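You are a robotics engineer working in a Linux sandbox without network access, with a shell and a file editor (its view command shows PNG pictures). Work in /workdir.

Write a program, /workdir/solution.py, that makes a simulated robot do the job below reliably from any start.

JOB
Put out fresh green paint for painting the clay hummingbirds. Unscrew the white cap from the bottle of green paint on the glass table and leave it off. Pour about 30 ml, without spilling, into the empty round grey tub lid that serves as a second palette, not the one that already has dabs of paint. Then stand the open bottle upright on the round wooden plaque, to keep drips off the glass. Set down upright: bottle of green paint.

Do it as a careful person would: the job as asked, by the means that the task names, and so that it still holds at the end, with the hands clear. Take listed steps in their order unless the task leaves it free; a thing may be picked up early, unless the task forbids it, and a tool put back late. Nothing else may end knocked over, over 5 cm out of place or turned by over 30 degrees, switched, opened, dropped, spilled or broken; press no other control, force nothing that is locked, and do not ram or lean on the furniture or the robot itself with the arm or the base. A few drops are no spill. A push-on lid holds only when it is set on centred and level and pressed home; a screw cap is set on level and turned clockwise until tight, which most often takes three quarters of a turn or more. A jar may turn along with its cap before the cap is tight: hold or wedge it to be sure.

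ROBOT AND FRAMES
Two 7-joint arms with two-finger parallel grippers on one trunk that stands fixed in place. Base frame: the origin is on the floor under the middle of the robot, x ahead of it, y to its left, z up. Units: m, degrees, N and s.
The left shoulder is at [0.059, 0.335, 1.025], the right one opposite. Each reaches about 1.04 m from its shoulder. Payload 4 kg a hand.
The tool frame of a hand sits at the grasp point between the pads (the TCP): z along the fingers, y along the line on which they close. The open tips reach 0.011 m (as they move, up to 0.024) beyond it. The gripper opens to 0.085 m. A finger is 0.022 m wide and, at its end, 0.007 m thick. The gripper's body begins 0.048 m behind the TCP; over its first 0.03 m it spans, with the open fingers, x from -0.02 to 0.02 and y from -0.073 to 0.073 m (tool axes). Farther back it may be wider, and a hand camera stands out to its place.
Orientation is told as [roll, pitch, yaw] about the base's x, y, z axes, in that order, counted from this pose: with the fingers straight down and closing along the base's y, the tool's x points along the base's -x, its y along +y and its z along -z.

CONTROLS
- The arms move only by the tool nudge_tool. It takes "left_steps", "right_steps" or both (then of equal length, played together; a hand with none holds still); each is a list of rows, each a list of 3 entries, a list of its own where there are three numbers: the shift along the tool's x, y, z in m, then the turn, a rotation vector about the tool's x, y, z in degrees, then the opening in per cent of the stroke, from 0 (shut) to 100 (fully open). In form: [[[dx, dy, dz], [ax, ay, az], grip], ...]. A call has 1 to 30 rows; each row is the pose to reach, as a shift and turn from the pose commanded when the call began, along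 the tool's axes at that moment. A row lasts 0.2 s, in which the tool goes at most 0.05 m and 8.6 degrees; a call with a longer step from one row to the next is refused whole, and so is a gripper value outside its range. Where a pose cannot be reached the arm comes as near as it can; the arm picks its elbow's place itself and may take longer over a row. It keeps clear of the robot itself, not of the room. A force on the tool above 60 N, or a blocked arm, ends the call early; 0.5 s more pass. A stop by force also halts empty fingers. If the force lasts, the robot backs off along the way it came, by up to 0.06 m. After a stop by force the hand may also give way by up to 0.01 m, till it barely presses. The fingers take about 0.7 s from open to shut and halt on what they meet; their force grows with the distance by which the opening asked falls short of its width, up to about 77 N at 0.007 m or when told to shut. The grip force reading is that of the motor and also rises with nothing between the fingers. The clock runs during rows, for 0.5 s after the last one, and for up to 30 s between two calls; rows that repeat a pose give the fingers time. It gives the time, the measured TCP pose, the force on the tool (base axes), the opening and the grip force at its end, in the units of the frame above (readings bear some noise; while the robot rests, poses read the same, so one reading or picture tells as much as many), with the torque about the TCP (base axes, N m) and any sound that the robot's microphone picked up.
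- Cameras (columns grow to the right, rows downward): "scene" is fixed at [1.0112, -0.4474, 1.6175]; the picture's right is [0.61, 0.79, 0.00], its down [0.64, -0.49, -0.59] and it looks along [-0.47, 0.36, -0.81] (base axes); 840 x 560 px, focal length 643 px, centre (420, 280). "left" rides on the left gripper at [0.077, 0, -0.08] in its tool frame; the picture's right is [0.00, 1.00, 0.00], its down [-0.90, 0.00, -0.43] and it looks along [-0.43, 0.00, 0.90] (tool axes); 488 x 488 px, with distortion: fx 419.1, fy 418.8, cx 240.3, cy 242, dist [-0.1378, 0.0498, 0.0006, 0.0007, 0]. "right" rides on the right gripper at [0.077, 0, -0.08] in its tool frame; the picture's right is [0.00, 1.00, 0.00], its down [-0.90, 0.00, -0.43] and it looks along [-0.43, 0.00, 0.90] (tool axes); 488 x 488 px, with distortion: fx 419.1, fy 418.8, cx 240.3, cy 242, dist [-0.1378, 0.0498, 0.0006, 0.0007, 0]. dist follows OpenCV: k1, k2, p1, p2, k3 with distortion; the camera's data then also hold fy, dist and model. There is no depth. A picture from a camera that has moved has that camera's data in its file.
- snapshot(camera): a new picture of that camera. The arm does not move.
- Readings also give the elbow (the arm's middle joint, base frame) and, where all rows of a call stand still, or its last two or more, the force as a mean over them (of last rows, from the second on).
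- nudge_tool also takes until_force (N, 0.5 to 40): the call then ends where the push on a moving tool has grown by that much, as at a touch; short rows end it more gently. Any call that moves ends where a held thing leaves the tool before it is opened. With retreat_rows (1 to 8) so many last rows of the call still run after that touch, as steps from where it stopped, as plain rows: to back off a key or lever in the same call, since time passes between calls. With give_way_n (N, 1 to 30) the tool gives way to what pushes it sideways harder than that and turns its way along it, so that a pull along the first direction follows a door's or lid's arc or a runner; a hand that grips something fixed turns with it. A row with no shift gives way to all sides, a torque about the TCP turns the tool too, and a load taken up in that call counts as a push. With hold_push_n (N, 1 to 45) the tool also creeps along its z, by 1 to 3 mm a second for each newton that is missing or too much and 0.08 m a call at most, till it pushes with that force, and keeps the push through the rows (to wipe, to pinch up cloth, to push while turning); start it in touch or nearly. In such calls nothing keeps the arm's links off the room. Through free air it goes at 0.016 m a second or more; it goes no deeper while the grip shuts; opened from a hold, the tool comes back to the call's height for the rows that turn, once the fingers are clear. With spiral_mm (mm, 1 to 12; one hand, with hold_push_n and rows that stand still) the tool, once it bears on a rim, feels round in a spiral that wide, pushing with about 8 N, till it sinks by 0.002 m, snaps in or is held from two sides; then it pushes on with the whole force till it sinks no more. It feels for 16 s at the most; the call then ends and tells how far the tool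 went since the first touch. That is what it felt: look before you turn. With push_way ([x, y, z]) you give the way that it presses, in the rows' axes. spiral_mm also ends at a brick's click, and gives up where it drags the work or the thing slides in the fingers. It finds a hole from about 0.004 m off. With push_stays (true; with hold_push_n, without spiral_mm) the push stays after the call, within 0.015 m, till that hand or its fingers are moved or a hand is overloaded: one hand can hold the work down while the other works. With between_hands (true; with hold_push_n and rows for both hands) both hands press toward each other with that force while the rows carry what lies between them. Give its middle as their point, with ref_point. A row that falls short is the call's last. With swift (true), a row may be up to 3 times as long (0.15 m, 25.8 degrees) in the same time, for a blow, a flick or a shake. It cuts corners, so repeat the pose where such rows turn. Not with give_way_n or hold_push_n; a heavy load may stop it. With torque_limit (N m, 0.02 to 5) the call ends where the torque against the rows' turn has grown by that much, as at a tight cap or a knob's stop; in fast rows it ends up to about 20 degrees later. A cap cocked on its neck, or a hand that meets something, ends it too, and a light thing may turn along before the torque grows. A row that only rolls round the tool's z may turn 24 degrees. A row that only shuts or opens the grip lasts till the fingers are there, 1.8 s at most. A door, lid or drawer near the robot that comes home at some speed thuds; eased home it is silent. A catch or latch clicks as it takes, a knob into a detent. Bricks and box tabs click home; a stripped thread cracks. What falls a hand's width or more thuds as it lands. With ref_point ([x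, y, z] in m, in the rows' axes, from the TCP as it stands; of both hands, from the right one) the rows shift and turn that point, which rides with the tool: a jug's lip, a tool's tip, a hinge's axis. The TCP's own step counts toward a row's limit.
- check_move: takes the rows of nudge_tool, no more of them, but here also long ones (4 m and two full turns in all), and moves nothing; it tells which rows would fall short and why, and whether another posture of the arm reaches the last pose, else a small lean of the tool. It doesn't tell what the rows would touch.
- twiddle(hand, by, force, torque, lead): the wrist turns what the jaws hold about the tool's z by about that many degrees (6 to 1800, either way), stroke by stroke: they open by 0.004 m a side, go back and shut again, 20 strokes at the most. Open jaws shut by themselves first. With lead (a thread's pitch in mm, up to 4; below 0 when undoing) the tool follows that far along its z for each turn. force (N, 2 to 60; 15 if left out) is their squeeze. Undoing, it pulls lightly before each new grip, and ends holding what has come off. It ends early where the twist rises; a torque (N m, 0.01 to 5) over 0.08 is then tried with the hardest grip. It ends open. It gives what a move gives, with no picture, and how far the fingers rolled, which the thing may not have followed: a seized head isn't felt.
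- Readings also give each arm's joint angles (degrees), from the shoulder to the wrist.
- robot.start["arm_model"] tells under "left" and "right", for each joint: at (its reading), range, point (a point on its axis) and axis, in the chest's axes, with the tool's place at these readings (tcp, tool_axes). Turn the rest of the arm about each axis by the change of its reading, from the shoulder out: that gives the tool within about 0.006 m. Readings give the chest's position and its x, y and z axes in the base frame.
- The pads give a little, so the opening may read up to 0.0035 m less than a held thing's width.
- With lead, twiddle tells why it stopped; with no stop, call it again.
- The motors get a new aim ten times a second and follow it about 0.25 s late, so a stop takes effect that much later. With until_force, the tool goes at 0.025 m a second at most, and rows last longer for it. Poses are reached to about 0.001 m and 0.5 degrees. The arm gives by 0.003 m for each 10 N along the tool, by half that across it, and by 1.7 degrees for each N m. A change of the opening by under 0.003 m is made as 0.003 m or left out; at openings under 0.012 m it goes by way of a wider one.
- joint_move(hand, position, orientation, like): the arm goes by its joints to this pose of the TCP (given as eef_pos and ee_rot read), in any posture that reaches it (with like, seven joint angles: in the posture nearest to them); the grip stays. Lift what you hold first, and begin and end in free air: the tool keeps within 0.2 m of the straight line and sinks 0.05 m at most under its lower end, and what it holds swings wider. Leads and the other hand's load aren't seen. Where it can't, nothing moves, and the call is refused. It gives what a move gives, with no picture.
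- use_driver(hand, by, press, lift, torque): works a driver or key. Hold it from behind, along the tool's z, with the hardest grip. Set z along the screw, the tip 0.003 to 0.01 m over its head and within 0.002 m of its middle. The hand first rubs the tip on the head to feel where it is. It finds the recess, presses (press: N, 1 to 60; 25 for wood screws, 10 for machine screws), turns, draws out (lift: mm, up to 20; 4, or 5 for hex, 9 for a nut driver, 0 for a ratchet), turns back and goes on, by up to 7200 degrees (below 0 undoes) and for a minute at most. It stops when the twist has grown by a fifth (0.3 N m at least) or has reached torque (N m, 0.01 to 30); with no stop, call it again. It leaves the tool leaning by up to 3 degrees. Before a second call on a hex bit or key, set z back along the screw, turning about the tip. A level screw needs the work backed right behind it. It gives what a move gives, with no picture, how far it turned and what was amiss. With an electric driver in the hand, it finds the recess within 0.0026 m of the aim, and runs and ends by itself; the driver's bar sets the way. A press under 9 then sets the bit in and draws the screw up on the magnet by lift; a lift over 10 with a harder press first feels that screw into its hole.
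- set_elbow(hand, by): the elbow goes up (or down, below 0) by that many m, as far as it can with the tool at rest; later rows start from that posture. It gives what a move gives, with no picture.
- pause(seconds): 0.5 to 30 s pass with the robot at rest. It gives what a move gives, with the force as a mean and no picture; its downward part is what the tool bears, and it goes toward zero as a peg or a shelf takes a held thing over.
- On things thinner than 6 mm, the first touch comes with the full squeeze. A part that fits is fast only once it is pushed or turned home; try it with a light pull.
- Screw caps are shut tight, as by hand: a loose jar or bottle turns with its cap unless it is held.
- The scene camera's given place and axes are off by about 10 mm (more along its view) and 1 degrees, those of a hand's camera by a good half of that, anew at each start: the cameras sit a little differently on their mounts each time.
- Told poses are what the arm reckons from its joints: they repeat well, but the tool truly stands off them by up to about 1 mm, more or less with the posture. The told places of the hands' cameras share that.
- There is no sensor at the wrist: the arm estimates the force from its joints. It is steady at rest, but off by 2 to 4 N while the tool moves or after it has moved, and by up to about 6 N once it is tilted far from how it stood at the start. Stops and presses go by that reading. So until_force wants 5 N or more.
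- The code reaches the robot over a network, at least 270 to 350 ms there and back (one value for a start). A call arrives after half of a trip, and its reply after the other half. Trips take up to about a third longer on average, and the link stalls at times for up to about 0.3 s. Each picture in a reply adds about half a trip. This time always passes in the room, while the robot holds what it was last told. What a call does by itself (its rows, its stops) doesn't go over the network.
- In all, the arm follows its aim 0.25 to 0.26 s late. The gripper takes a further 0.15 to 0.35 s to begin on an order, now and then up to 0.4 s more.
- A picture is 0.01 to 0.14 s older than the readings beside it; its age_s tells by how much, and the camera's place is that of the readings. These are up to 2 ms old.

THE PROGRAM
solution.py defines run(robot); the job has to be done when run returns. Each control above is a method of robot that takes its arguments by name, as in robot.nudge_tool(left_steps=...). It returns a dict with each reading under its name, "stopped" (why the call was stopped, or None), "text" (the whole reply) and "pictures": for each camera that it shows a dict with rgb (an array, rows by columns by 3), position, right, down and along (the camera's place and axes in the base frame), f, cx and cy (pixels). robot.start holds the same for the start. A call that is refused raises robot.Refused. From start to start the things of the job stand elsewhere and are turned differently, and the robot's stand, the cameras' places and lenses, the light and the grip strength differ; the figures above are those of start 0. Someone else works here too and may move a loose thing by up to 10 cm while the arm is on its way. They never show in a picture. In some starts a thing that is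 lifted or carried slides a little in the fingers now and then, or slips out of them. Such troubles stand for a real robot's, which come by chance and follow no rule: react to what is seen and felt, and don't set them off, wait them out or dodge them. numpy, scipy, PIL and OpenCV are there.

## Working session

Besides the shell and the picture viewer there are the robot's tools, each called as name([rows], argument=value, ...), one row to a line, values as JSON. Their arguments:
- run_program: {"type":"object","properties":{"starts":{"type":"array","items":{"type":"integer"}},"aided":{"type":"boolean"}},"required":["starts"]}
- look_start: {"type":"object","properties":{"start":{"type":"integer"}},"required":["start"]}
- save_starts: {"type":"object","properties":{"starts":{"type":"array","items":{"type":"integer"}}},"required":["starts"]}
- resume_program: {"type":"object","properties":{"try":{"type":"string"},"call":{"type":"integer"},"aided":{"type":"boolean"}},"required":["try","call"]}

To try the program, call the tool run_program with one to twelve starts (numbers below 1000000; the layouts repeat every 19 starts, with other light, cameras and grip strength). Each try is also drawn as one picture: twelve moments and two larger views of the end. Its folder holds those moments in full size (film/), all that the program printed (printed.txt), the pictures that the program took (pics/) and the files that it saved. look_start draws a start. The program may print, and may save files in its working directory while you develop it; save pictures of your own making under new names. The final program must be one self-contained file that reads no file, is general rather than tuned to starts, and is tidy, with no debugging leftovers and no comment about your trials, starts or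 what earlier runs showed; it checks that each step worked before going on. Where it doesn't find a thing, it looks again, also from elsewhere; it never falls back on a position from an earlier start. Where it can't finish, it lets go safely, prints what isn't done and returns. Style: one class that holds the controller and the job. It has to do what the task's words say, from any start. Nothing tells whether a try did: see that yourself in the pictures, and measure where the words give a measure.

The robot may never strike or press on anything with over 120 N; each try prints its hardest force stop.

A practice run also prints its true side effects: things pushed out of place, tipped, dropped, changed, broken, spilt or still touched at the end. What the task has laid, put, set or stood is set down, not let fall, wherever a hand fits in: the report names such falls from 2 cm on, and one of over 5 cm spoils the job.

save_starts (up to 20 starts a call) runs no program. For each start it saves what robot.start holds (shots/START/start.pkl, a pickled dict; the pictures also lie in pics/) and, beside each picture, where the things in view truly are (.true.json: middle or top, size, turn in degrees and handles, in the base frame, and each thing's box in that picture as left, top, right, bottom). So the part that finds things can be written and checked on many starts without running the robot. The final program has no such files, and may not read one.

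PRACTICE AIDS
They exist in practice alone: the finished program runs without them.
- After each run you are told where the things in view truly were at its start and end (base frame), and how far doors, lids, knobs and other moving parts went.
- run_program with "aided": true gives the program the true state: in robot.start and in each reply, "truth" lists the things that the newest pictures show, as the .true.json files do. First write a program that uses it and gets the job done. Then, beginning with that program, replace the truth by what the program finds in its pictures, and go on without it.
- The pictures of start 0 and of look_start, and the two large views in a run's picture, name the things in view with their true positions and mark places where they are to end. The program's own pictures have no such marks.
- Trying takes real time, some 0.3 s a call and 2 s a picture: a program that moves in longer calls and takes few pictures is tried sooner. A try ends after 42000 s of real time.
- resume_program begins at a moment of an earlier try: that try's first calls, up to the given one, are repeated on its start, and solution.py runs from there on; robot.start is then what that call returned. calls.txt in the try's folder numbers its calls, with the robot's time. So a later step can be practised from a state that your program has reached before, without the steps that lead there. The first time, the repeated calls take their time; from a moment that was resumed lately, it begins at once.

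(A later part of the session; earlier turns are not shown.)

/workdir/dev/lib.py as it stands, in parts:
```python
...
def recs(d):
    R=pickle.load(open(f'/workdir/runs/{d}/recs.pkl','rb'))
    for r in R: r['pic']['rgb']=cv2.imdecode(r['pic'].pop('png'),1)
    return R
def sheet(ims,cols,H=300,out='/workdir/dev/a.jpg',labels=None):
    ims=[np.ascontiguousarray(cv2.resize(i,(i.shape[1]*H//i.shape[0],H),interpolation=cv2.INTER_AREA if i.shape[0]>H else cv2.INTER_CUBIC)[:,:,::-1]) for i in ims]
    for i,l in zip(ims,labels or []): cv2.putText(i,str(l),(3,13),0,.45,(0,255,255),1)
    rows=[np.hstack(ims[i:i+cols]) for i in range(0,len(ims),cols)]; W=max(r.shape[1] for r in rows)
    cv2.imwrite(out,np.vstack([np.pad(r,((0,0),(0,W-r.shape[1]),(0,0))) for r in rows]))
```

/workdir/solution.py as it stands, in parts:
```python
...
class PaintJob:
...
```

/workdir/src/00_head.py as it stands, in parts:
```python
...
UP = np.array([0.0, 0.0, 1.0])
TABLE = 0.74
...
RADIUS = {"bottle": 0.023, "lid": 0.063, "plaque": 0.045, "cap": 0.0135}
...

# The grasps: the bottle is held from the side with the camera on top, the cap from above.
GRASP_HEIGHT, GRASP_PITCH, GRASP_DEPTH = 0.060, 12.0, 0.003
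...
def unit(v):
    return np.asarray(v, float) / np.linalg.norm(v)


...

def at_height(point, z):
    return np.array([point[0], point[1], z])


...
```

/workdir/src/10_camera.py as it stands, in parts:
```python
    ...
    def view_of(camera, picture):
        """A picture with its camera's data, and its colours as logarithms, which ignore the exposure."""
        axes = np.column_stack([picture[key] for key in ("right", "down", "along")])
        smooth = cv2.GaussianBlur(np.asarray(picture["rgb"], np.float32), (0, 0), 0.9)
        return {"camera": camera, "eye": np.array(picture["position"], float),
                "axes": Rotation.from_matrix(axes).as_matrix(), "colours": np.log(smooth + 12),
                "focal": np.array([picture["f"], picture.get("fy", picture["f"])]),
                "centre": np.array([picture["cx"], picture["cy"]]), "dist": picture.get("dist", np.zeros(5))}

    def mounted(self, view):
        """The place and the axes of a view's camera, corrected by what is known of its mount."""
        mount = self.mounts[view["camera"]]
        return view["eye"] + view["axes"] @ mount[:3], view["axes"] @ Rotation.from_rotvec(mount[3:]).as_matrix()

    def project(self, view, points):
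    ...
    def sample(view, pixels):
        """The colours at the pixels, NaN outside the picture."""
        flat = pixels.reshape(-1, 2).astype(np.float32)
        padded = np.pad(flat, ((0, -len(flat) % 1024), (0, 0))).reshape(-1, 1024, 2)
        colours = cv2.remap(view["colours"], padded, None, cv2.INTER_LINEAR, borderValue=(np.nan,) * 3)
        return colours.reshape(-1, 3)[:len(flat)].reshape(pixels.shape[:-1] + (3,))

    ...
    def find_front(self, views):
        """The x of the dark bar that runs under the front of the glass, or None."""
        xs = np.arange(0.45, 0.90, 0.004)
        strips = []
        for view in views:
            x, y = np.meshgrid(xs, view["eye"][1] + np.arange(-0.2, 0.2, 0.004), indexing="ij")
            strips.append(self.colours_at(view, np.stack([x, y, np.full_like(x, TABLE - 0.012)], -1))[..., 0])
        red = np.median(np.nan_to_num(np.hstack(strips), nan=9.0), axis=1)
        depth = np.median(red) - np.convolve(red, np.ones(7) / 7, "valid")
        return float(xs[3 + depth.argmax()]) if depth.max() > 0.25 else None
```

View /workdir/dev/a.jpg

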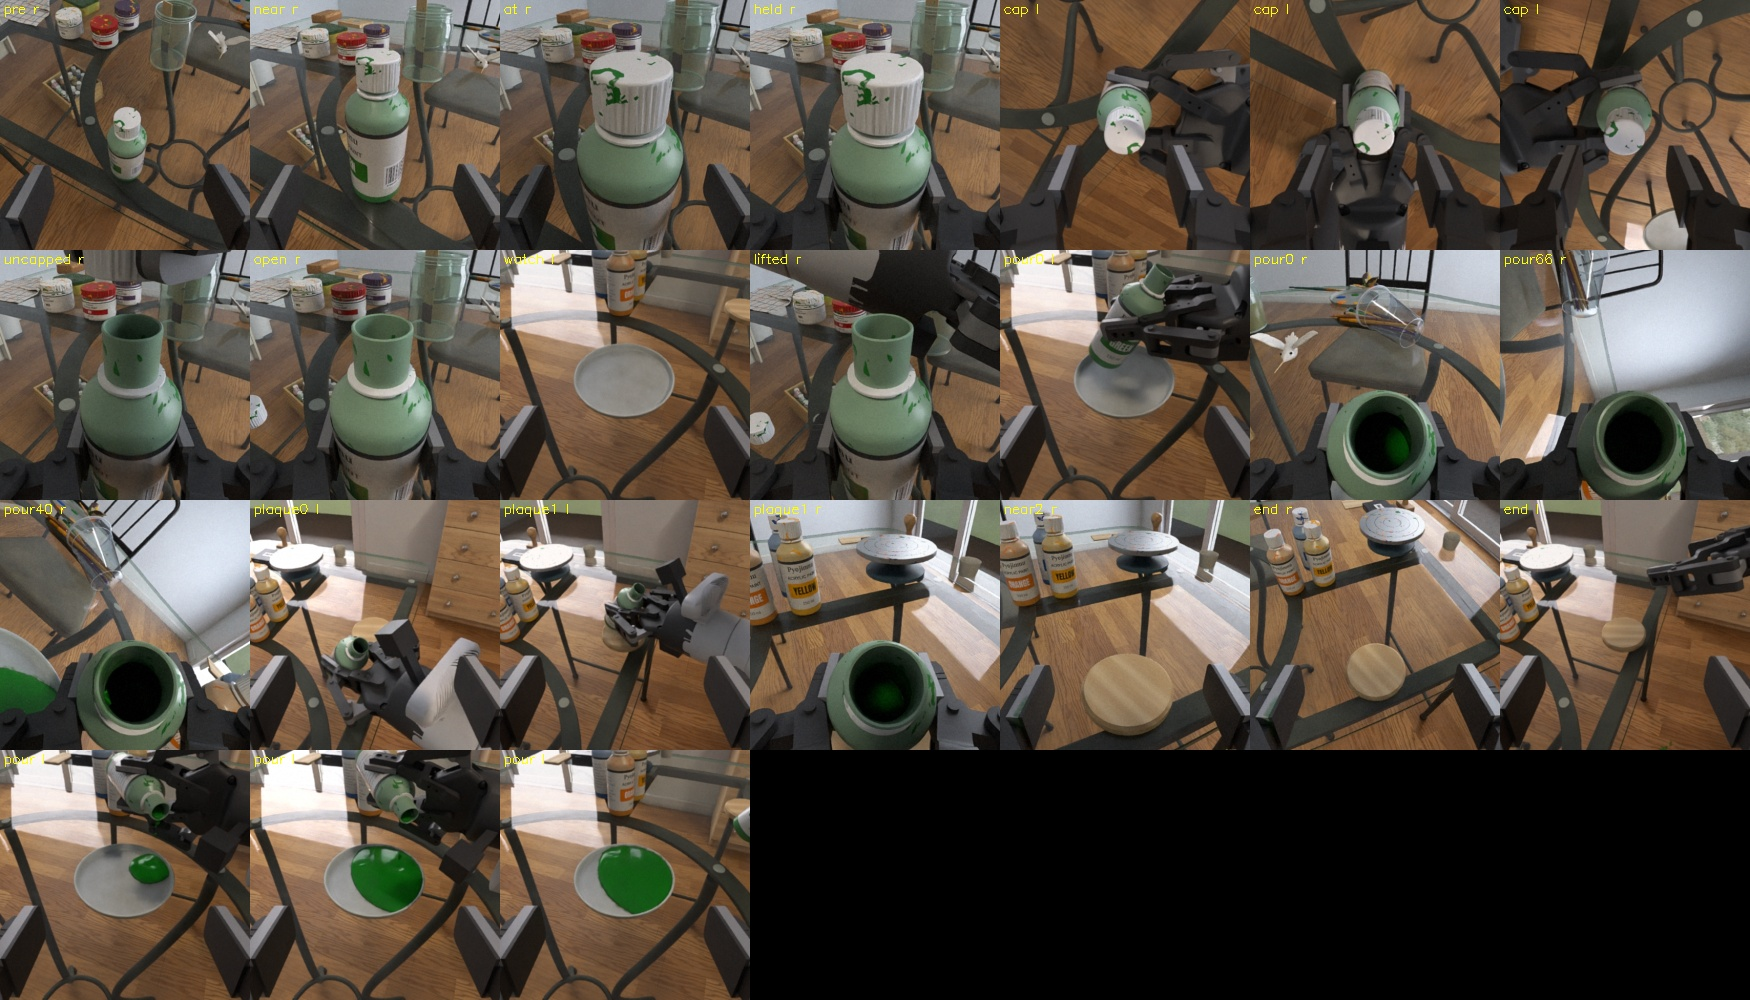

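```bash
cd /workdir; python3 - <<'E'
s=open('src/00_head.py').read()
s=s.replace('''# The grasps:''','''# Outlines: convex parts from the foot up, each as rings of (radius, height).
BODY = [[(0.0215, 0.0), (0.023, 0.003), (0.023, 0.078)],
        [(0.023, 0.078), (0.023, 0.087), (0.0215, 0.092), (0.017, 0.098), (0.012, 0.1015)],
        [(0.0135, 0.102), (0.0135, 0.1045)]]
CAP = [[(0.0135, 0.107), (0.0135, 0.125), (0.0125, 0.126)]]
NECK = [[(0.011, 0.1045), (0.011, 0.123)], [(0.0095, 0.123)]]
OUTLINES = {"lid": [[(0.060, 0.0), (0.063, 0.009)]], "plaque": [[(0.045, 0.0), (0.045, 0.011)]], "cap": CAP}

# The grasps:''')
s=s.replace('''def at_height(''','''def ring(radius, height, count):
    angles = np.linspace(0, 2 * np.pi, count, endpoint=False)
    return np.column_stack([radius * np.cos(angles), radius * np.sin(angles), np.full(count, height)])


def ramp(value, zero, one):
    """0 at zero, 1 at one, straight in between."""
    return np.clip((value - zero) / (one - zero), 0, 1)


def tones(rgb):
    """Lightness, warmth and greenness as logarithms. The last two do not depend on the exposure."""
    red, green, blue = np.moveaxis(np.log(rgb + 8), -1, 0)
    return (red + green + blue) / 3, red - blue, green - (red + blue) / 2


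def at_height(''')
open('src/00_head.py','w').write(s)
s=open('src/10_camera.py').read()
s=s.replace('"""A picture with its camera\'s data, and its colours as logarithms, which ignore the exposure."""','"""A smoothed picture with its camera\'s data."""').replace('"colours": np.log(smooth + 12),','"rgb": smooth, "light": np.median(tones(smooth[::4, ::4])[0]),').replace('view["colours"]','view["rgb"]')
s=s.replace('red = np.median(np.nan_to_num(np.hstack(strips), nan=9.0), axis=1)','red = np.log(np.median(np.nan_to_num(np.hstack(strips), nan=255.0), axis=1) + 12)')
s=s.replace('mount = self.mounts[view["camera"]]','mount = self.belief[self.slots[view["camera"]]]')
open('src/10_camera.py','w').write(s)
E
cat > src/12_fit.py <<'E'
    # ---------------------------------------------------------------- outlines

    def outline(self, view, parts, foot, axes):
        """The visible edge points of a round thing in its own axes, and their normals in the picture."""
        points, normals, hulls = [], [], []
        for part in reversed(parts):
            local = np.vstack([ring(radius, height, 48) for radius, height in part])
            pixels = self.project(view, foot + local @ axes.T).astype(np.float32)
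            order = cv2.convexHull(pixels, returnPoints=False).ravel()
            loop = np.append(order, order[0])
            sides = np.diff(pixels[loop], axis=0)
            lengths = np.linalg.norm(sides, axis=1) + 1e-6
            ends = np.cumsum(lengths)
            stations = np.arange(0, ends[-1], max(ends[-1] / 90, 2.0))
            side = np.searchsorted(ends, stations)
            share = (1 - (ends[side] - stations) / lengths[side])[:, None]
            edge = pixels[loop[side]] + share * sides[side]
            shown = [all(cv2.pointPolygonTest(hull, (float(u), float(v)), True) < -1.5 for hull in hulls)
                     for u, v in edge]
            points.append((local[loop[side]] * (1 - share) + local[loop[side + 1]] * share)[shown])
            normals.append((sides[side][:, ::-1] * [1, -1] / lengths[side, None])[shown])
            hulls.append(pixels[order])
        return np.vstack(points), np.vstack(normals)

    def edge_strength(self, view, pixels, normals, width):
        step = self.sample(view, pixels + width * normals) - self.sample(view, pixels - width * normals)
        return np.linalg.norm(step, axis=-1) / np.exp(view["light"])

    def fit_outline(self, view, parts, foot, axes, motions, rounds=6):
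        """Lays an outline on the picture's edges. Returns the foot, the axes and the share of it that is seen.

        Each motion is a shift of the foot and a turn in degrees about it: the reach of the search either way.
        """
        motions = np.array(motions, float)
        grid = np.stack(np.meshgrid(*[np.linspace(-1, 1, 7)] * len(motions)), -1).reshape(-1, len(motions))
        for number in range(rounds):
            points, normals = self.outline(view, parts, foot, axes)
            steps = grid @ motions * 0.5 ** number
            turned = Rotation.from_rotvec(steps[:, 3:], degrees=True).as_matrix() @ axes
            pixels = self.project(view, (foot + steps[:, :3])[:, None] + points @ turned.transpose(0, 2, 1))
            width = np.clip(np.abs(pixels - pixels[len(grid) // 2]).mean() / 3, 1.2, 5.0)
            best = np.sqrt(np.nan_to_num(self.edge_strength(view, pixels, normals, width)).clip(0, 1.5)).mean(1).argmax()
            foot, axes = foot + steps[best, :3], turned[best]
        return foot, axes, self.support(view, parts, foot, axes)

    def support(self, view, parts, foot, axes):
        """The share of an outline that lies on an edge."""
        points, normals = self.outline(view, parts, foot, axes)
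        pixels = self.project(view, foot + points @ axes.T)
        offsets = np.arange(-4, 4.1, 1.0)[:, None, None]
        strength = np.nan_to_num(self.edge_strength(view, pixels + offsets * normals, normals, 1.2))
        on_edge = strength[3:6].max(0)
        return float(np.mean((on_edge > 0.07) & (on_edge > 1.3 * np.minimum(strength[0], strength[-1]))
                             & (on_edge >= 0.95 * strength[1:-1].max(0))))

    def parts_of(self, thing):
        return BODY + (CAP if self.capped else NECK) if thing == "bottle" else OUTLINES[thing]

    def fit_standing(self, view, thing, foot, reach=0.012):
        """Fits an upright thing near foot: across the line of sight and, by its size, along it."""
        parts = self.parts_of(thing)
        ray = foot + parts[-1][-1][1] * UP - self.mounted(view)[0]
        across = unit(np.cross(ray, view["axes"][:, 1]))
        shifts = (reach * across, reach * unit(np.cross(ray, across)), 0.06 * ray)
        foot, _, support = self.fit_outline(view, parts, foot, np.eye(3), [[*shift, 0, 0, 0] for shift in shifts])
        return foot, support

    # ------------------------------------------------- places and camera mounts

    def start_belief(self):
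        """Sets up a Kalman filter over the errors of the camera mounts and the places of the things."""
        self.slots = {name: slice(6 * i, 6 * i + 6) for i, name in enumerate(("left", "right", "scene"))}
        self.slots.update({name: slice(18 + 2 * i, 20 + 2 * i) for i, name in enumerate(RADIUS)})
        self.belief = np.zeros(18 + 2 * len(RADIUS))
        sigmas = ([0.0035] * 3 + [0.006] * 3) * 2 + [0.008] * 3 + [0.012] * 3 + [1.0] * 2 * len(RADIUS)
        self.spread = np.diag(np.square(sigmas))
        self.heights = {}

    @property
    def places(self):
        """The foot of each thing that has been found."""
        return {thing: at_height(self.belief[self.slots[thing]], z) for thing, z in self.heights.items()}

    def assume(self, thing, foot, sigma=0.1):
        """Forgets what was seen of a thing's place and takes it to be near foot."""
        slot = self.slots[thing]
        self.belief[slot], self.heights[thing] = foot[:2], foot[2]
        self.spread[slot, :] = self.spread[:, slot] = 0
        self.spread[slot, slot] = np.eye(2) * sigma ** 2

    def note(self, view, thing, foot):
        """Takes in a sighting. One that contradicts the earlier ones means that the thing has been moved."""
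        top = self.parts_of(thing)[-1][-1][1] * UP
        ray = foot + top - self.mounted(view)[0]
        model = np.zeros((3, len(self.belief)))
        model[:2, self.slots[thing]] = np.eye(2)
        model[:, self.slots[view["camera"]]] = np.hstack([-view["axes"], np.cross(ray, view["axes"].T).T])
        noise = np.eye(3) * (0.0007 + 0.0015 * np.linalg.norm(ray)) ** 2 + np.outer(ray, ray) * 0.02 ** 2
        miss = foot - self.places[thing]
        if miss @ np.linalg.solve(model @ self.spread @ model.T + noise, miss) > 25:
            self.assume(thing, self.places[thing])
        doubt = model @ self.spread @ model.T + noise
        if miss @ np.linalg.solve(doubt, miss) > 25:
            return False
        gain = self.spread @ model.T @ np.linalg.inv(doubt)
        self.belief += gain @ miss
        self.spread -= gain @ model @ self.spread
        return True

E
cat > dev/v.py <<'E'
from lib import *
import glob,time
def build(extra=''):
    src=open('/workdir/src/00_head.py').read()+'\nclass PaintJob:\n'+''.join(open(f).read() for f in sorted(glob.glob('/workdir/src/[1-8]*.py')))
    G={}; exec(compile(src+extra,'job','exec'),G); return G
G=build(); globals().update({k:v for k,v in G.items() if k[0]!='_'})
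def job():
    j=PaintJob.__new__(PaintJob); j.start_belief(); j.capped=True; return j
def foot(r,n):
    t=r['T'][n]; return np.array([*t['centre'][:2],t['foot_top_z'][0] if n=='bottle' else TABLE])
def draw(j,view,parts,f,axes=np.eye(3),S=2,crop=True,m=14):
    pts,_=j.outline(view,parts,f,axes); u=j.project(view,f+pts@axes.T)
    im=cv2.resize(view['rgb'].clip(0,255).astype(np.uint8),None,fx=S,fy=S,interpolation=cv2.INTER_CUBIC)
    for a in (u+.5)*S-.5: cv2.circle(im,tuple(int(x*16) for x in a),16,(255,0,255),-1,cv2.LINE_AA,4)
    if crop:
        lo=np.maximum(u.min(0)-m,0).astype(int)*S; hi=(u.max(0)+m).astype(int)*S; c=im[lo[1]:hi[1],lo[0]:hi[0]]
        if c.size: im=c
    return im
RUNS=['009_start1','009_start4','009_start12']+['010_start%d'%i for i in (21,22,24,25,26,27,29,30,33,36)]
E
cd dev; cat > t1.py <<'E'
from v import *
R=recs('010_start24'); j=job(); ims=[];L=[]
for tag,th,cap in(('near','bottle',1),('held','bottle',1),('open','bottle',0),('near2','bottle',0),('cap','cap',1),('watch','lid',1),('survey','plaque',1)):
    r=[r for r in R if r['tag']==tag and (tag!='survey' or r['cam']=='right')][0]; v=j.view_of(r['cam'],r['pic']); j.capped=cap
    f0=foot(r,'bottle' if th=='cap' else th); t=time.time(); f,s=j.fit_standing(v,th,f0)
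    print(tag,np.round((f-f0)*1e3,1),round(s,2),round(time.time()-t,2)); ims.append(draw(j,v,j.parts_of(th),f,S=3))
sheet(ims,4,560)
E
python3 t1.py
```

```text
near [ 7.4 -1.6  2.5] 0.84 0.07
held [6.4 0.1 2. ] 0.48 0.07
open [ 8.1 -0.3  0.6] 0.63 0.09
near2 [ 7.5 -1.9  1.9] 0.83 0.08
cap [2.8 0.4 2.7] 0.87 0.02
watch [ 3.1 -2.  -3.7] 0.74 0.02
survey [ 27.6  -2.7 -22.5] 0.87 0.02
```

View /workdir/dev/a.jpg

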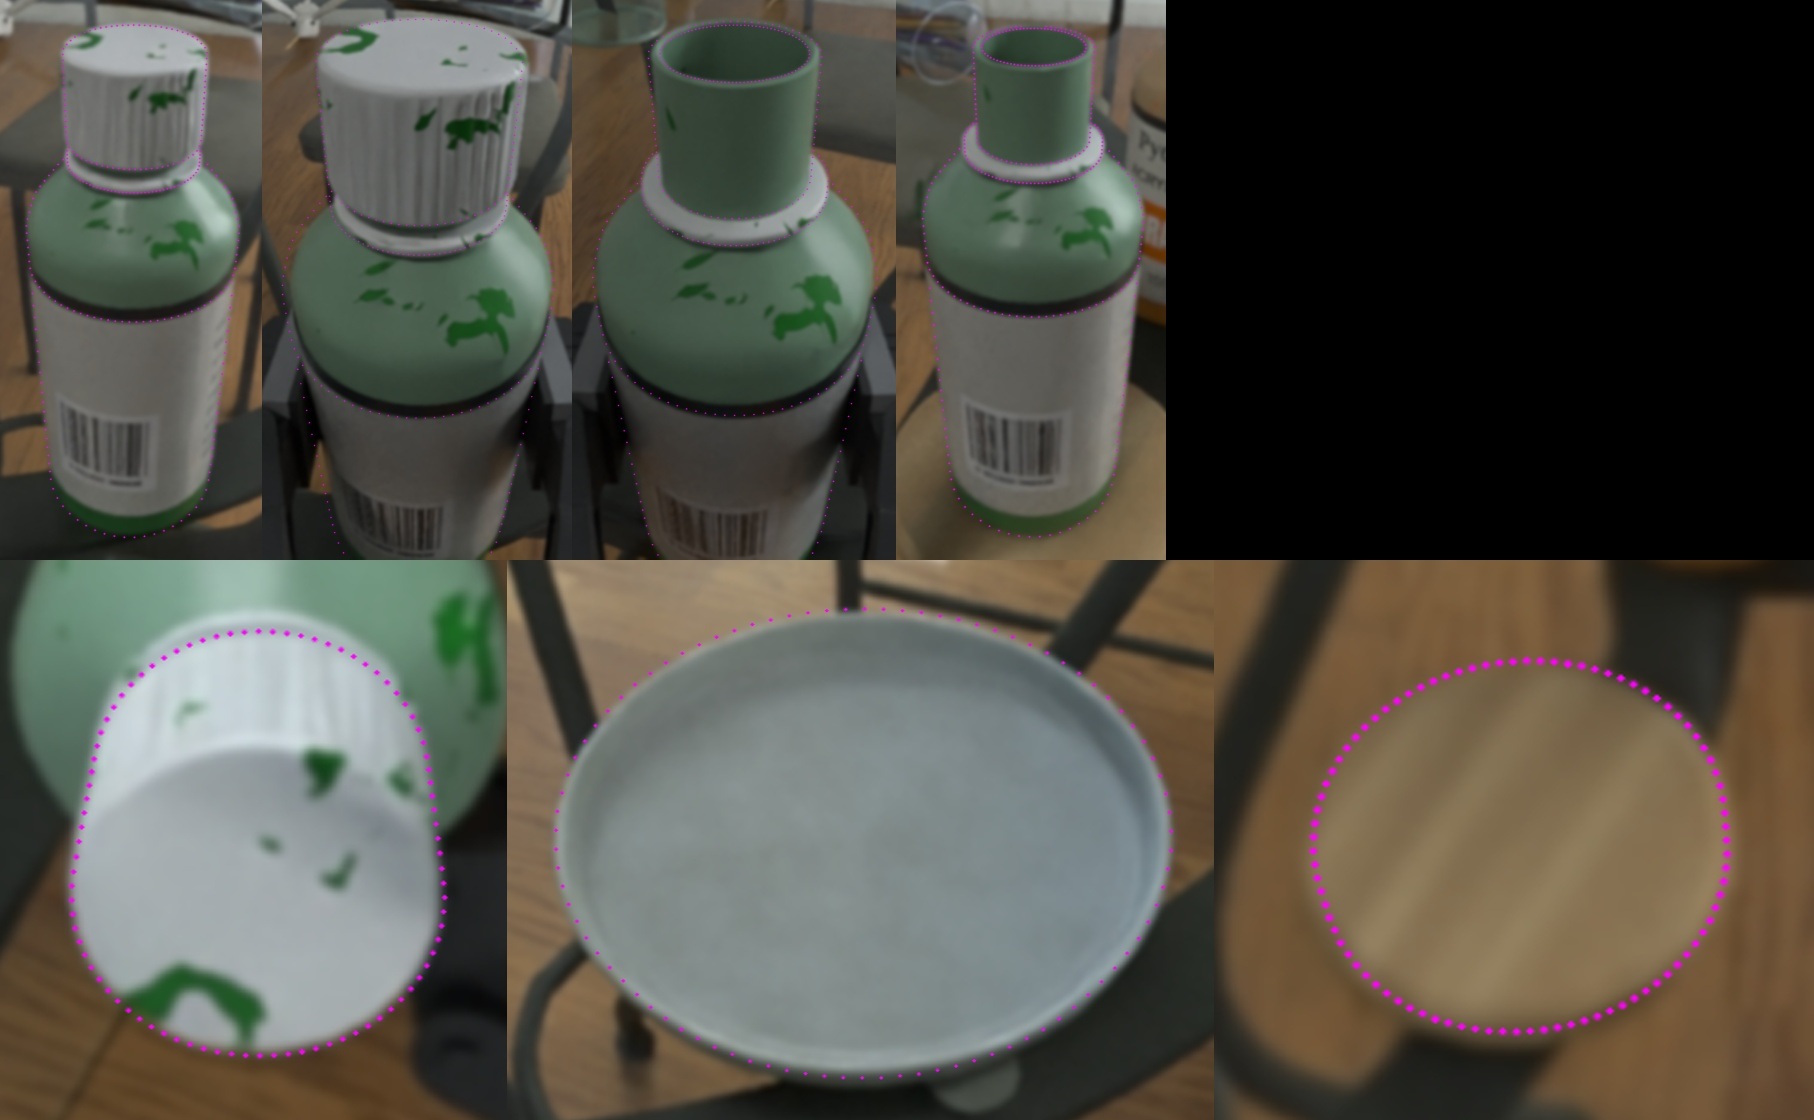

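```bash
cd /workdir; ls; ls src dev; cat src/00_head.py src/10_camera.py src/12_fit.py
```

```text
dev
pics
runs
shots
solution.py
src
start0
dev:
a.jpg
b.jpg
base.py
crop.py
e1.py
e2.py
e3.py
e4.py
e5.py
e6.py
hand.py
lay.py
lib.py
log.txt
m0.jpg
m12.jpg
m18.jpg
m6.jpg
mont.py
mt.py
plantest.py
skel.py
t1.py
top.py
v.py

src:
00_head.py
10_camera.py
12_fit.py
20_motion.py
"""Uncap the green paint, pour 30 ml into the spare tub lid, stand the bottle on the plaque."""
import cv2
import numpy as np
from scipy.spatial.transform import Rotation

UP = np.array([0.0, 0.0, 1.0])
TABLE = 0.74
FINGERS_DOWN = np.diag([-1.0, 1.0, -1.0])
OTHER = {"left": "right", "right": "left"}

# Sizes of the things, in m.
RADIUS = {"bottle": 0.023, "lid": 0.063, "plaque": 0.045, "cap": 0.0135}
BOTTLE_HEIGHT, MOUTH_RADIUS, PLAQUE_HEIGHT, LID_HEIGHT = 0.123, 0.011, 0.012, 0.009
CAP_FOOT, CAP_HEIGHT = 0.107, 0.019

# Outlines: convex parts from the foot up, each as rings of (radius, height).
BODY = [[(0.0215, 0.0), (0.023, 0.003), (0.023, 0.078)],
        [(0.023, 0.078), (0.023, 0.087), (0.0215, 0.092), (0.017, 0.098), (0.012, 0.1015)],
        [(0.0135, 0.102), (0.0135, 0.1045)]]
CAP = [[(0.0135, 0.107), (0.0135, 0.125), (0.0125, 0.126)]]
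NECK = [[(0.011, 0.1045), (0.011, 0.123)], [(0.0095, 0.123)]]
OUTLINES = {"lid": [[(0.060, 0.0), (0.063, 0.009)]], "plaque": [[(0.045, 0.0), (0.045, 0.011)]], "cap": CAP}

# The grasps: the bottle is held from the side with the camera on top, the cap from above.
GRASP_HEIGHT, GRASP_PITCH, GRASP_DEPTH = 0.060, 12.0, 0.003
CAP_GRASP_HEIGHT = 0.132
CARRY_HEIGHT = 0.024
OPEN, AROUND_CAP, ON_BOTTLE, SHUT = 100.0, 55.0, 35.0, 0.0

# Points on the outline of a hand that holds the bottle, in tool axes.
HAND = np.array(
    [[x, y, 0.02] for x in (-0.011, 0.011) for y in (-0.032, 0.032)]
    + [[x, y, z] for x in (-0.02, 0.02) for y in (-0.068, 0.068) for z in (-0.035, -0.1)]
    + [[x, y, z] for x in (-0.06, 0.1) for y in (-0.02, 0.02) for z in (-0.075, -0.115)]
    + [[0.085, y, -0.14] for y in (-0.047, 0.047)]
    + [[x, y, z] for x in (-0.035, 0.035) for y in (-0.035, 0.035) for z in (-0.15, -0.31)])


def unit(v):
    return np.asarray(v, float) / np.linalg.norm(v)


def level(heading):
    """The level unit vector with this heading in degrees."""
    return np.array([np.cos(np.radians(heading)), np.sin(np.radians(heading)), 0.0])


def bearing(v):
    return np.degrees(np.arctan2(v[1], v[0]))


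def turn(axis, degrees):
    return Rotation.from_rotvec(np.asarray(axis, float) * degrees, degrees=True).as_matrix()


def turn_between(a, b):
    """The rotation vector in degrees, in the axes of a, that leads from a to b."""
    return Rotation.from_matrix(a.T @ b).as_rotvec(degrees=True)


def pointing(heading, pitch):
    """Tool axes with the fingers along a heading, pitched down, and the camera on top."""
    z = turn(np.cross(UP, level(heading)), pitch) @ level(heading)
    y = np.cross(level(heading), UP)
    return np.column_stack([np.cross(y, z), y, z])


def ring(radius, height, count):
    angles = np.linspace(0, 2 * np.pi, count, endpoint=False)
    return np.column_stack([radius * np.cos(angles), radius * np.sin(angles), np.full(count, height)])


def ramp(value, zero, one):
    """0 at zero, 1 at one, straight in between."""
    return np.clip((value - zero) / (one - zero), 0, 1)


def tones(rgb):
    """Lightness, warmth and greenness as logarithms. The last two do not depend on the exposure."""
    red, green, blue = np.moveaxis(np.log(rgb + 8), -1, 0)
    return (red + green + blue) / 3, red - blue, green - (red + blue) / 2


def at_height(point, z):
    return np.array([point[0], point[1], z])


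def apart(a, b):
    """The level distance between points."""
    return np.linalg.norm(np.asarray(a)[..., :2] - np.asarray(b)[..., :2], axis=-1)

    # ----------------------------------------------------------------- cameras

    def look(self, camera):
        return self.view_of(camera, self.robot.snapshot(camera=camera)["pictures"][camera])

    @staticmethod
    def view_of(camera, picture):
        """A smoothed picture with its camera's data."""
        axes = np.column_stack([picture[key] for key in ("right", "down", "along")])
        smooth = cv2.GaussianBlur(np.asarray(picture["rgb"], np.float32), (0, 0), 0.9)
        return {"camera": camera, "eye": np.array(picture["position"], float),
                "axes": Rotation.from_matrix(axes).as_matrix(), "rgb": smooth, "light": np.median(tones(smooth[::4, ::4])[0]),
                "focal": np.array([picture["f"], picture.get("fy", picture["f"])]),
                "centre": np.array([picture["cx"], picture["cy"]]), "dist": picture.get("dist", np.zeros(5))}

    def mounted(self, view):
        """The place and the axes of a view's camera, corrected by what is known of its mount."""
        mount = self.belief[self.slots[view["camera"]]]
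        return view["eye"] + view["axes"] @ mount[:3], view["axes"] @ Rotation.from_rotvec(mount[3:]).as_matrix()

    def project(self, view, points):
        eye, axes = self.mounted(view)
        local = (points - eye) @ axes
        x, y = np.moveaxis(local[..., :2] / np.maximum(local[..., 2:], 1e-3), -1, 0).clip(-2, 2)
        k1, k2, p1, p2, k3 = view["dist"]
        r2 = x * x + y * y
        gain = 1 + r2 * (k1 + r2 * (k2 + r2 * k3))
        bent = (x * gain + 2 * p1 * x * y + p2 * (r2 + 2 * x * x), y * gain + 2 * p2 * x * y + p1 * (r2 + 2 * y * y))
        return np.stack(bent, -1) * view["focal"] + view["centre"]

    @staticmethod
    def sample(view, pixels):
        """The colours at the pixels, NaN outside the picture."""
        flat = pixels.reshape(-1, 2).astype(np.float32)
        padded = np.pad(flat, ((0, -len(flat) % 1024), (0, 0))).reshape(-1, 1024, 2)
        colours = cv2.remap(view["rgb"], padded, None, cv2.INTER_LINEAR, borderValue=(np.nan,) * 3)
        return colours.reshape(-1, 3)[:len(flat)].reshape(pixels.shape[:-1] + (3,))

    def colours_at(self, view, points):
        return self.sample(view, self.project(view, points))

    def find_front(self, views):
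        """The x of the dark bar that runs under the front of the glass, or None."""
        xs = np.arange(0.45, 0.90, 0.004)
        strips = []
        for view in views:
            x, y = np.meshgrid(xs, view["eye"][1] + np.arange(-0.2, 0.2, 0.004), indexing="ij")
            strips.append(self.colours_at(view, np.stack([x, y, np.full_like(x, TABLE - 0.012)], -1))[..., 0])
        red = np.log(np.median(np.nan_to_num(np.hstack(strips), nan=255.0), axis=1) + 12)
        depth = np.median(red) - np.convolve(red, np.ones(7) / 7, "valid")
        return float(xs[3 + depth.argmax()]) if depth.max() > 0.25 else None

    # ---------------------------------------------------------------- outlines

    def outline(self, view, parts, foot, axes):
        """The visible edge points of a round thing in its own axes, and their normals in the picture."""
        points, normals, hulls = [], [], []
        for part in reversed(parts):
            local = np.vstack([ring(radius, height, 48) for radius, height in part])
            pixels = self.project(view, foot + local @ axes.T).astype(np.float32)
            order = cv2.convexHull(pixels, returnPoints=False).ravel()
            loop = np.append(order, order[0])
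            sides = np.diff(pixels[loop], axis=0)
            lengths = np.linalg.norm(sides, axis=1) + 1e-6
            ends = np.cumsum(lengths)
            stations = np.arange(0, ends[-1], max(ends[-1] / 90, 2.0))
            side = np.searchsorted(ends, stations)
            share = (1 - (ends[side] - stations) / lengths[side])[:, None]
            edge = pixels[loop[side]] + share * sides[side]
            shown = [all(cv2.pointPolygonTest(hull, (float(u), float(v)), True) < -1.5 for hull in hulls)
                     for u, v in edge]
            points.append((local[loop[side]] * (1 - share) + local[loop[side + 1]] * share)[shown])
            normals.append((sides[side][:, ::-1] * [1, -1] / lengths[side, None])[shown])
            hulls.append(pixels[order])
        return np.vstack(points), np.vstack(normals)

    def edge_strength(self, view, pixels, normals, width):
        step = self.sample(view, pixels + width * normals) - self.sample(view, pixels - width * normals)
        return np.linalg.norm(step, axis=-1) / np.exp(view["light"])

    def fit_outline(self, view, parts, foot, axes, motions, rounds=6):
        """Lays an outline on the picture's edges. Returns the foot, the axes and the share of it that is seen.

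        Each motion is a shift of the foot and a turn in degrees about it: the reach of the search either way.
        """
        motions = np.array(motions, float)
        grid = np.stack(np.meshgrid(*[np.linspace(-1, 1, 7)] * len(motions)), -1).reshape(-1, len(motions))
        for number in range(rounds):
            points, normals = self.outline(view, parts, foot, axes)
            steps = grid @ motions * 0.5 ** number
            turned = Rotation.from_rotvec(steps[:, 3:], degrees=True).as_matrix() @ axes
            pixels = self.project(view, (foot + steps[:, :3])[:, None] + points @ turned.transpose(0, 2, 1))
            width = np.clip(np.abs(pixels - pixels[len(grid) // 2]).mean() / 3, 1.2, 5.0)
            best = np.sqrt(np.nan_to_num(self.edge_strength(view, pixels, normals, width)).clip(0, 1.5)).mean(1).argmax()
            foot, axes = foot + steps[best, :3], turned[best]
        return foot, axes, self.support(view, parts, foot, axes)

    def support(self, view, parts, foot, axes):
        """The share of an outline that lies on an edge."""
        points, normals = self.outline(view, parts, foot, axes)
        pixels = self.project(view, foot + points @ axes.T)
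        offsets = np.arange(-4, 4.1, 1.0)[:, None, None]
        strength = np.nan_to_num(self.edge_strength(view, pixels + offsets * normals, normals, 1.2))
        on_edge = strength[3:6].max(0)
        return float(np.mean((on_edge > 0.07) & (on_edge > 1.3 * np.minimum(strength[0], strength[-1]))
                             & (on_edge >= 0.95 * strength[1:-1].max(0))))

    def parts_of(self, thing):
        return BODY + (CAP if self.capped else NECK) if thing == "bottle" else OUTLINES[thing]

    def fit_standing(self, view, thing, foot, reach=0.012):
        """Fits an upright thing near foot: across the line of sight and, by its size, along it."""
        parts = self.parts_of(thing)
        ray = foot + parts[-1][-1][1] * UP - self.mounted(view)[0]
        across = unit(np.cross(ray, view["axes"][:, 1]))
        shifts = (reach * across, reach * unit(np.cross(ray, across)), 0.06 * ray)
        foot, _, support = self.fit_outline(view, parts, foot, np.eye(3), [[*shift, 0, 0, 0] for shift in shifts])
        return foot, support

    # ------------------------------------------------- places and camera mounts

    def start_belief(self):
        """Sets up a Kalman filter over the errors of the camera mounts and the places of the things."""
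        self.slots = {name: slice(6 * i, 6 * i + 6) for i, name in enumerate(("left", "right", "scene"))}
        self.slots.update({name: slice(18 + 2 * i, 20 + 2 * i) for i, name in enumerate(RADIUS)})
        self.belief = np.zeros(18 + 2 * len(RADIUS))
        sigmas = ([0.0035] * 3 + [0.006] * 3) * 2 + [0.008] * 3 + [0.012] * 3 + [1.0] * 2 * len(RADIUS)
        self.spread = np.diag(np.square(sigmas))
        self.heights = {}

    @property
    def places(self):
        """The foot of each thing that has been found."""
        return {thing: at_height(self.belief[self.slots[thing]], z) for thing, z in self.heights.items()}

    def assume(self, thing, foot, sigma=0.1):
        """Forgets what was seen of a thing's place and takes it to be near foot."""
        slot = self.slots[thing]
        self.belief[slot], self.heights[thing] = foot[:2], foot[2]
        self.spread[slot, :] = self.spread[:, slot] = 0
        self.spread[slot, slot] = np.eye(2) * sigma ** 2

    def note(self, view, thing, foot):
        """Takes in a sighting. One that contradicts the earlier ones means that the thing has been moved."""
        top = self.parts_of(thing)[-1][-1][1] * UP
        ray = foot + top - self.mounted(view)[0]
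        model = np.zeros((3, len(self.belief)))
        model[:2, self.slots[thing]] = np.eye(2)
        model[:, self.slots[view["camera"]]] = np.hstack([-view["axes"], np.cross(ray, view["axes"].T).T])
        noise = np.eye(3) * (0.0007 + 0.0015 * np.linalg.norm(ray)) ** 2 + np.outer(ray, ray) * 0.02 ** 2
        miss = foot - self.places[thing]
        if miss @ np.linalg.solve(model @ self.spread @ model.T + noise, miss) > 25:
            self.assume(thing, self.places[thing])
        doubt = model @ self.spread @ model.T + noise
        if miss @ np.linalg.solve(doubt, miss) > 25:
            return False
        gain = self.spread @ model.T @ np.linalg.inv(doubt)
        self.belief += gain @ miss
        self.spread -= gain @ model @ self.spread
        return True
```

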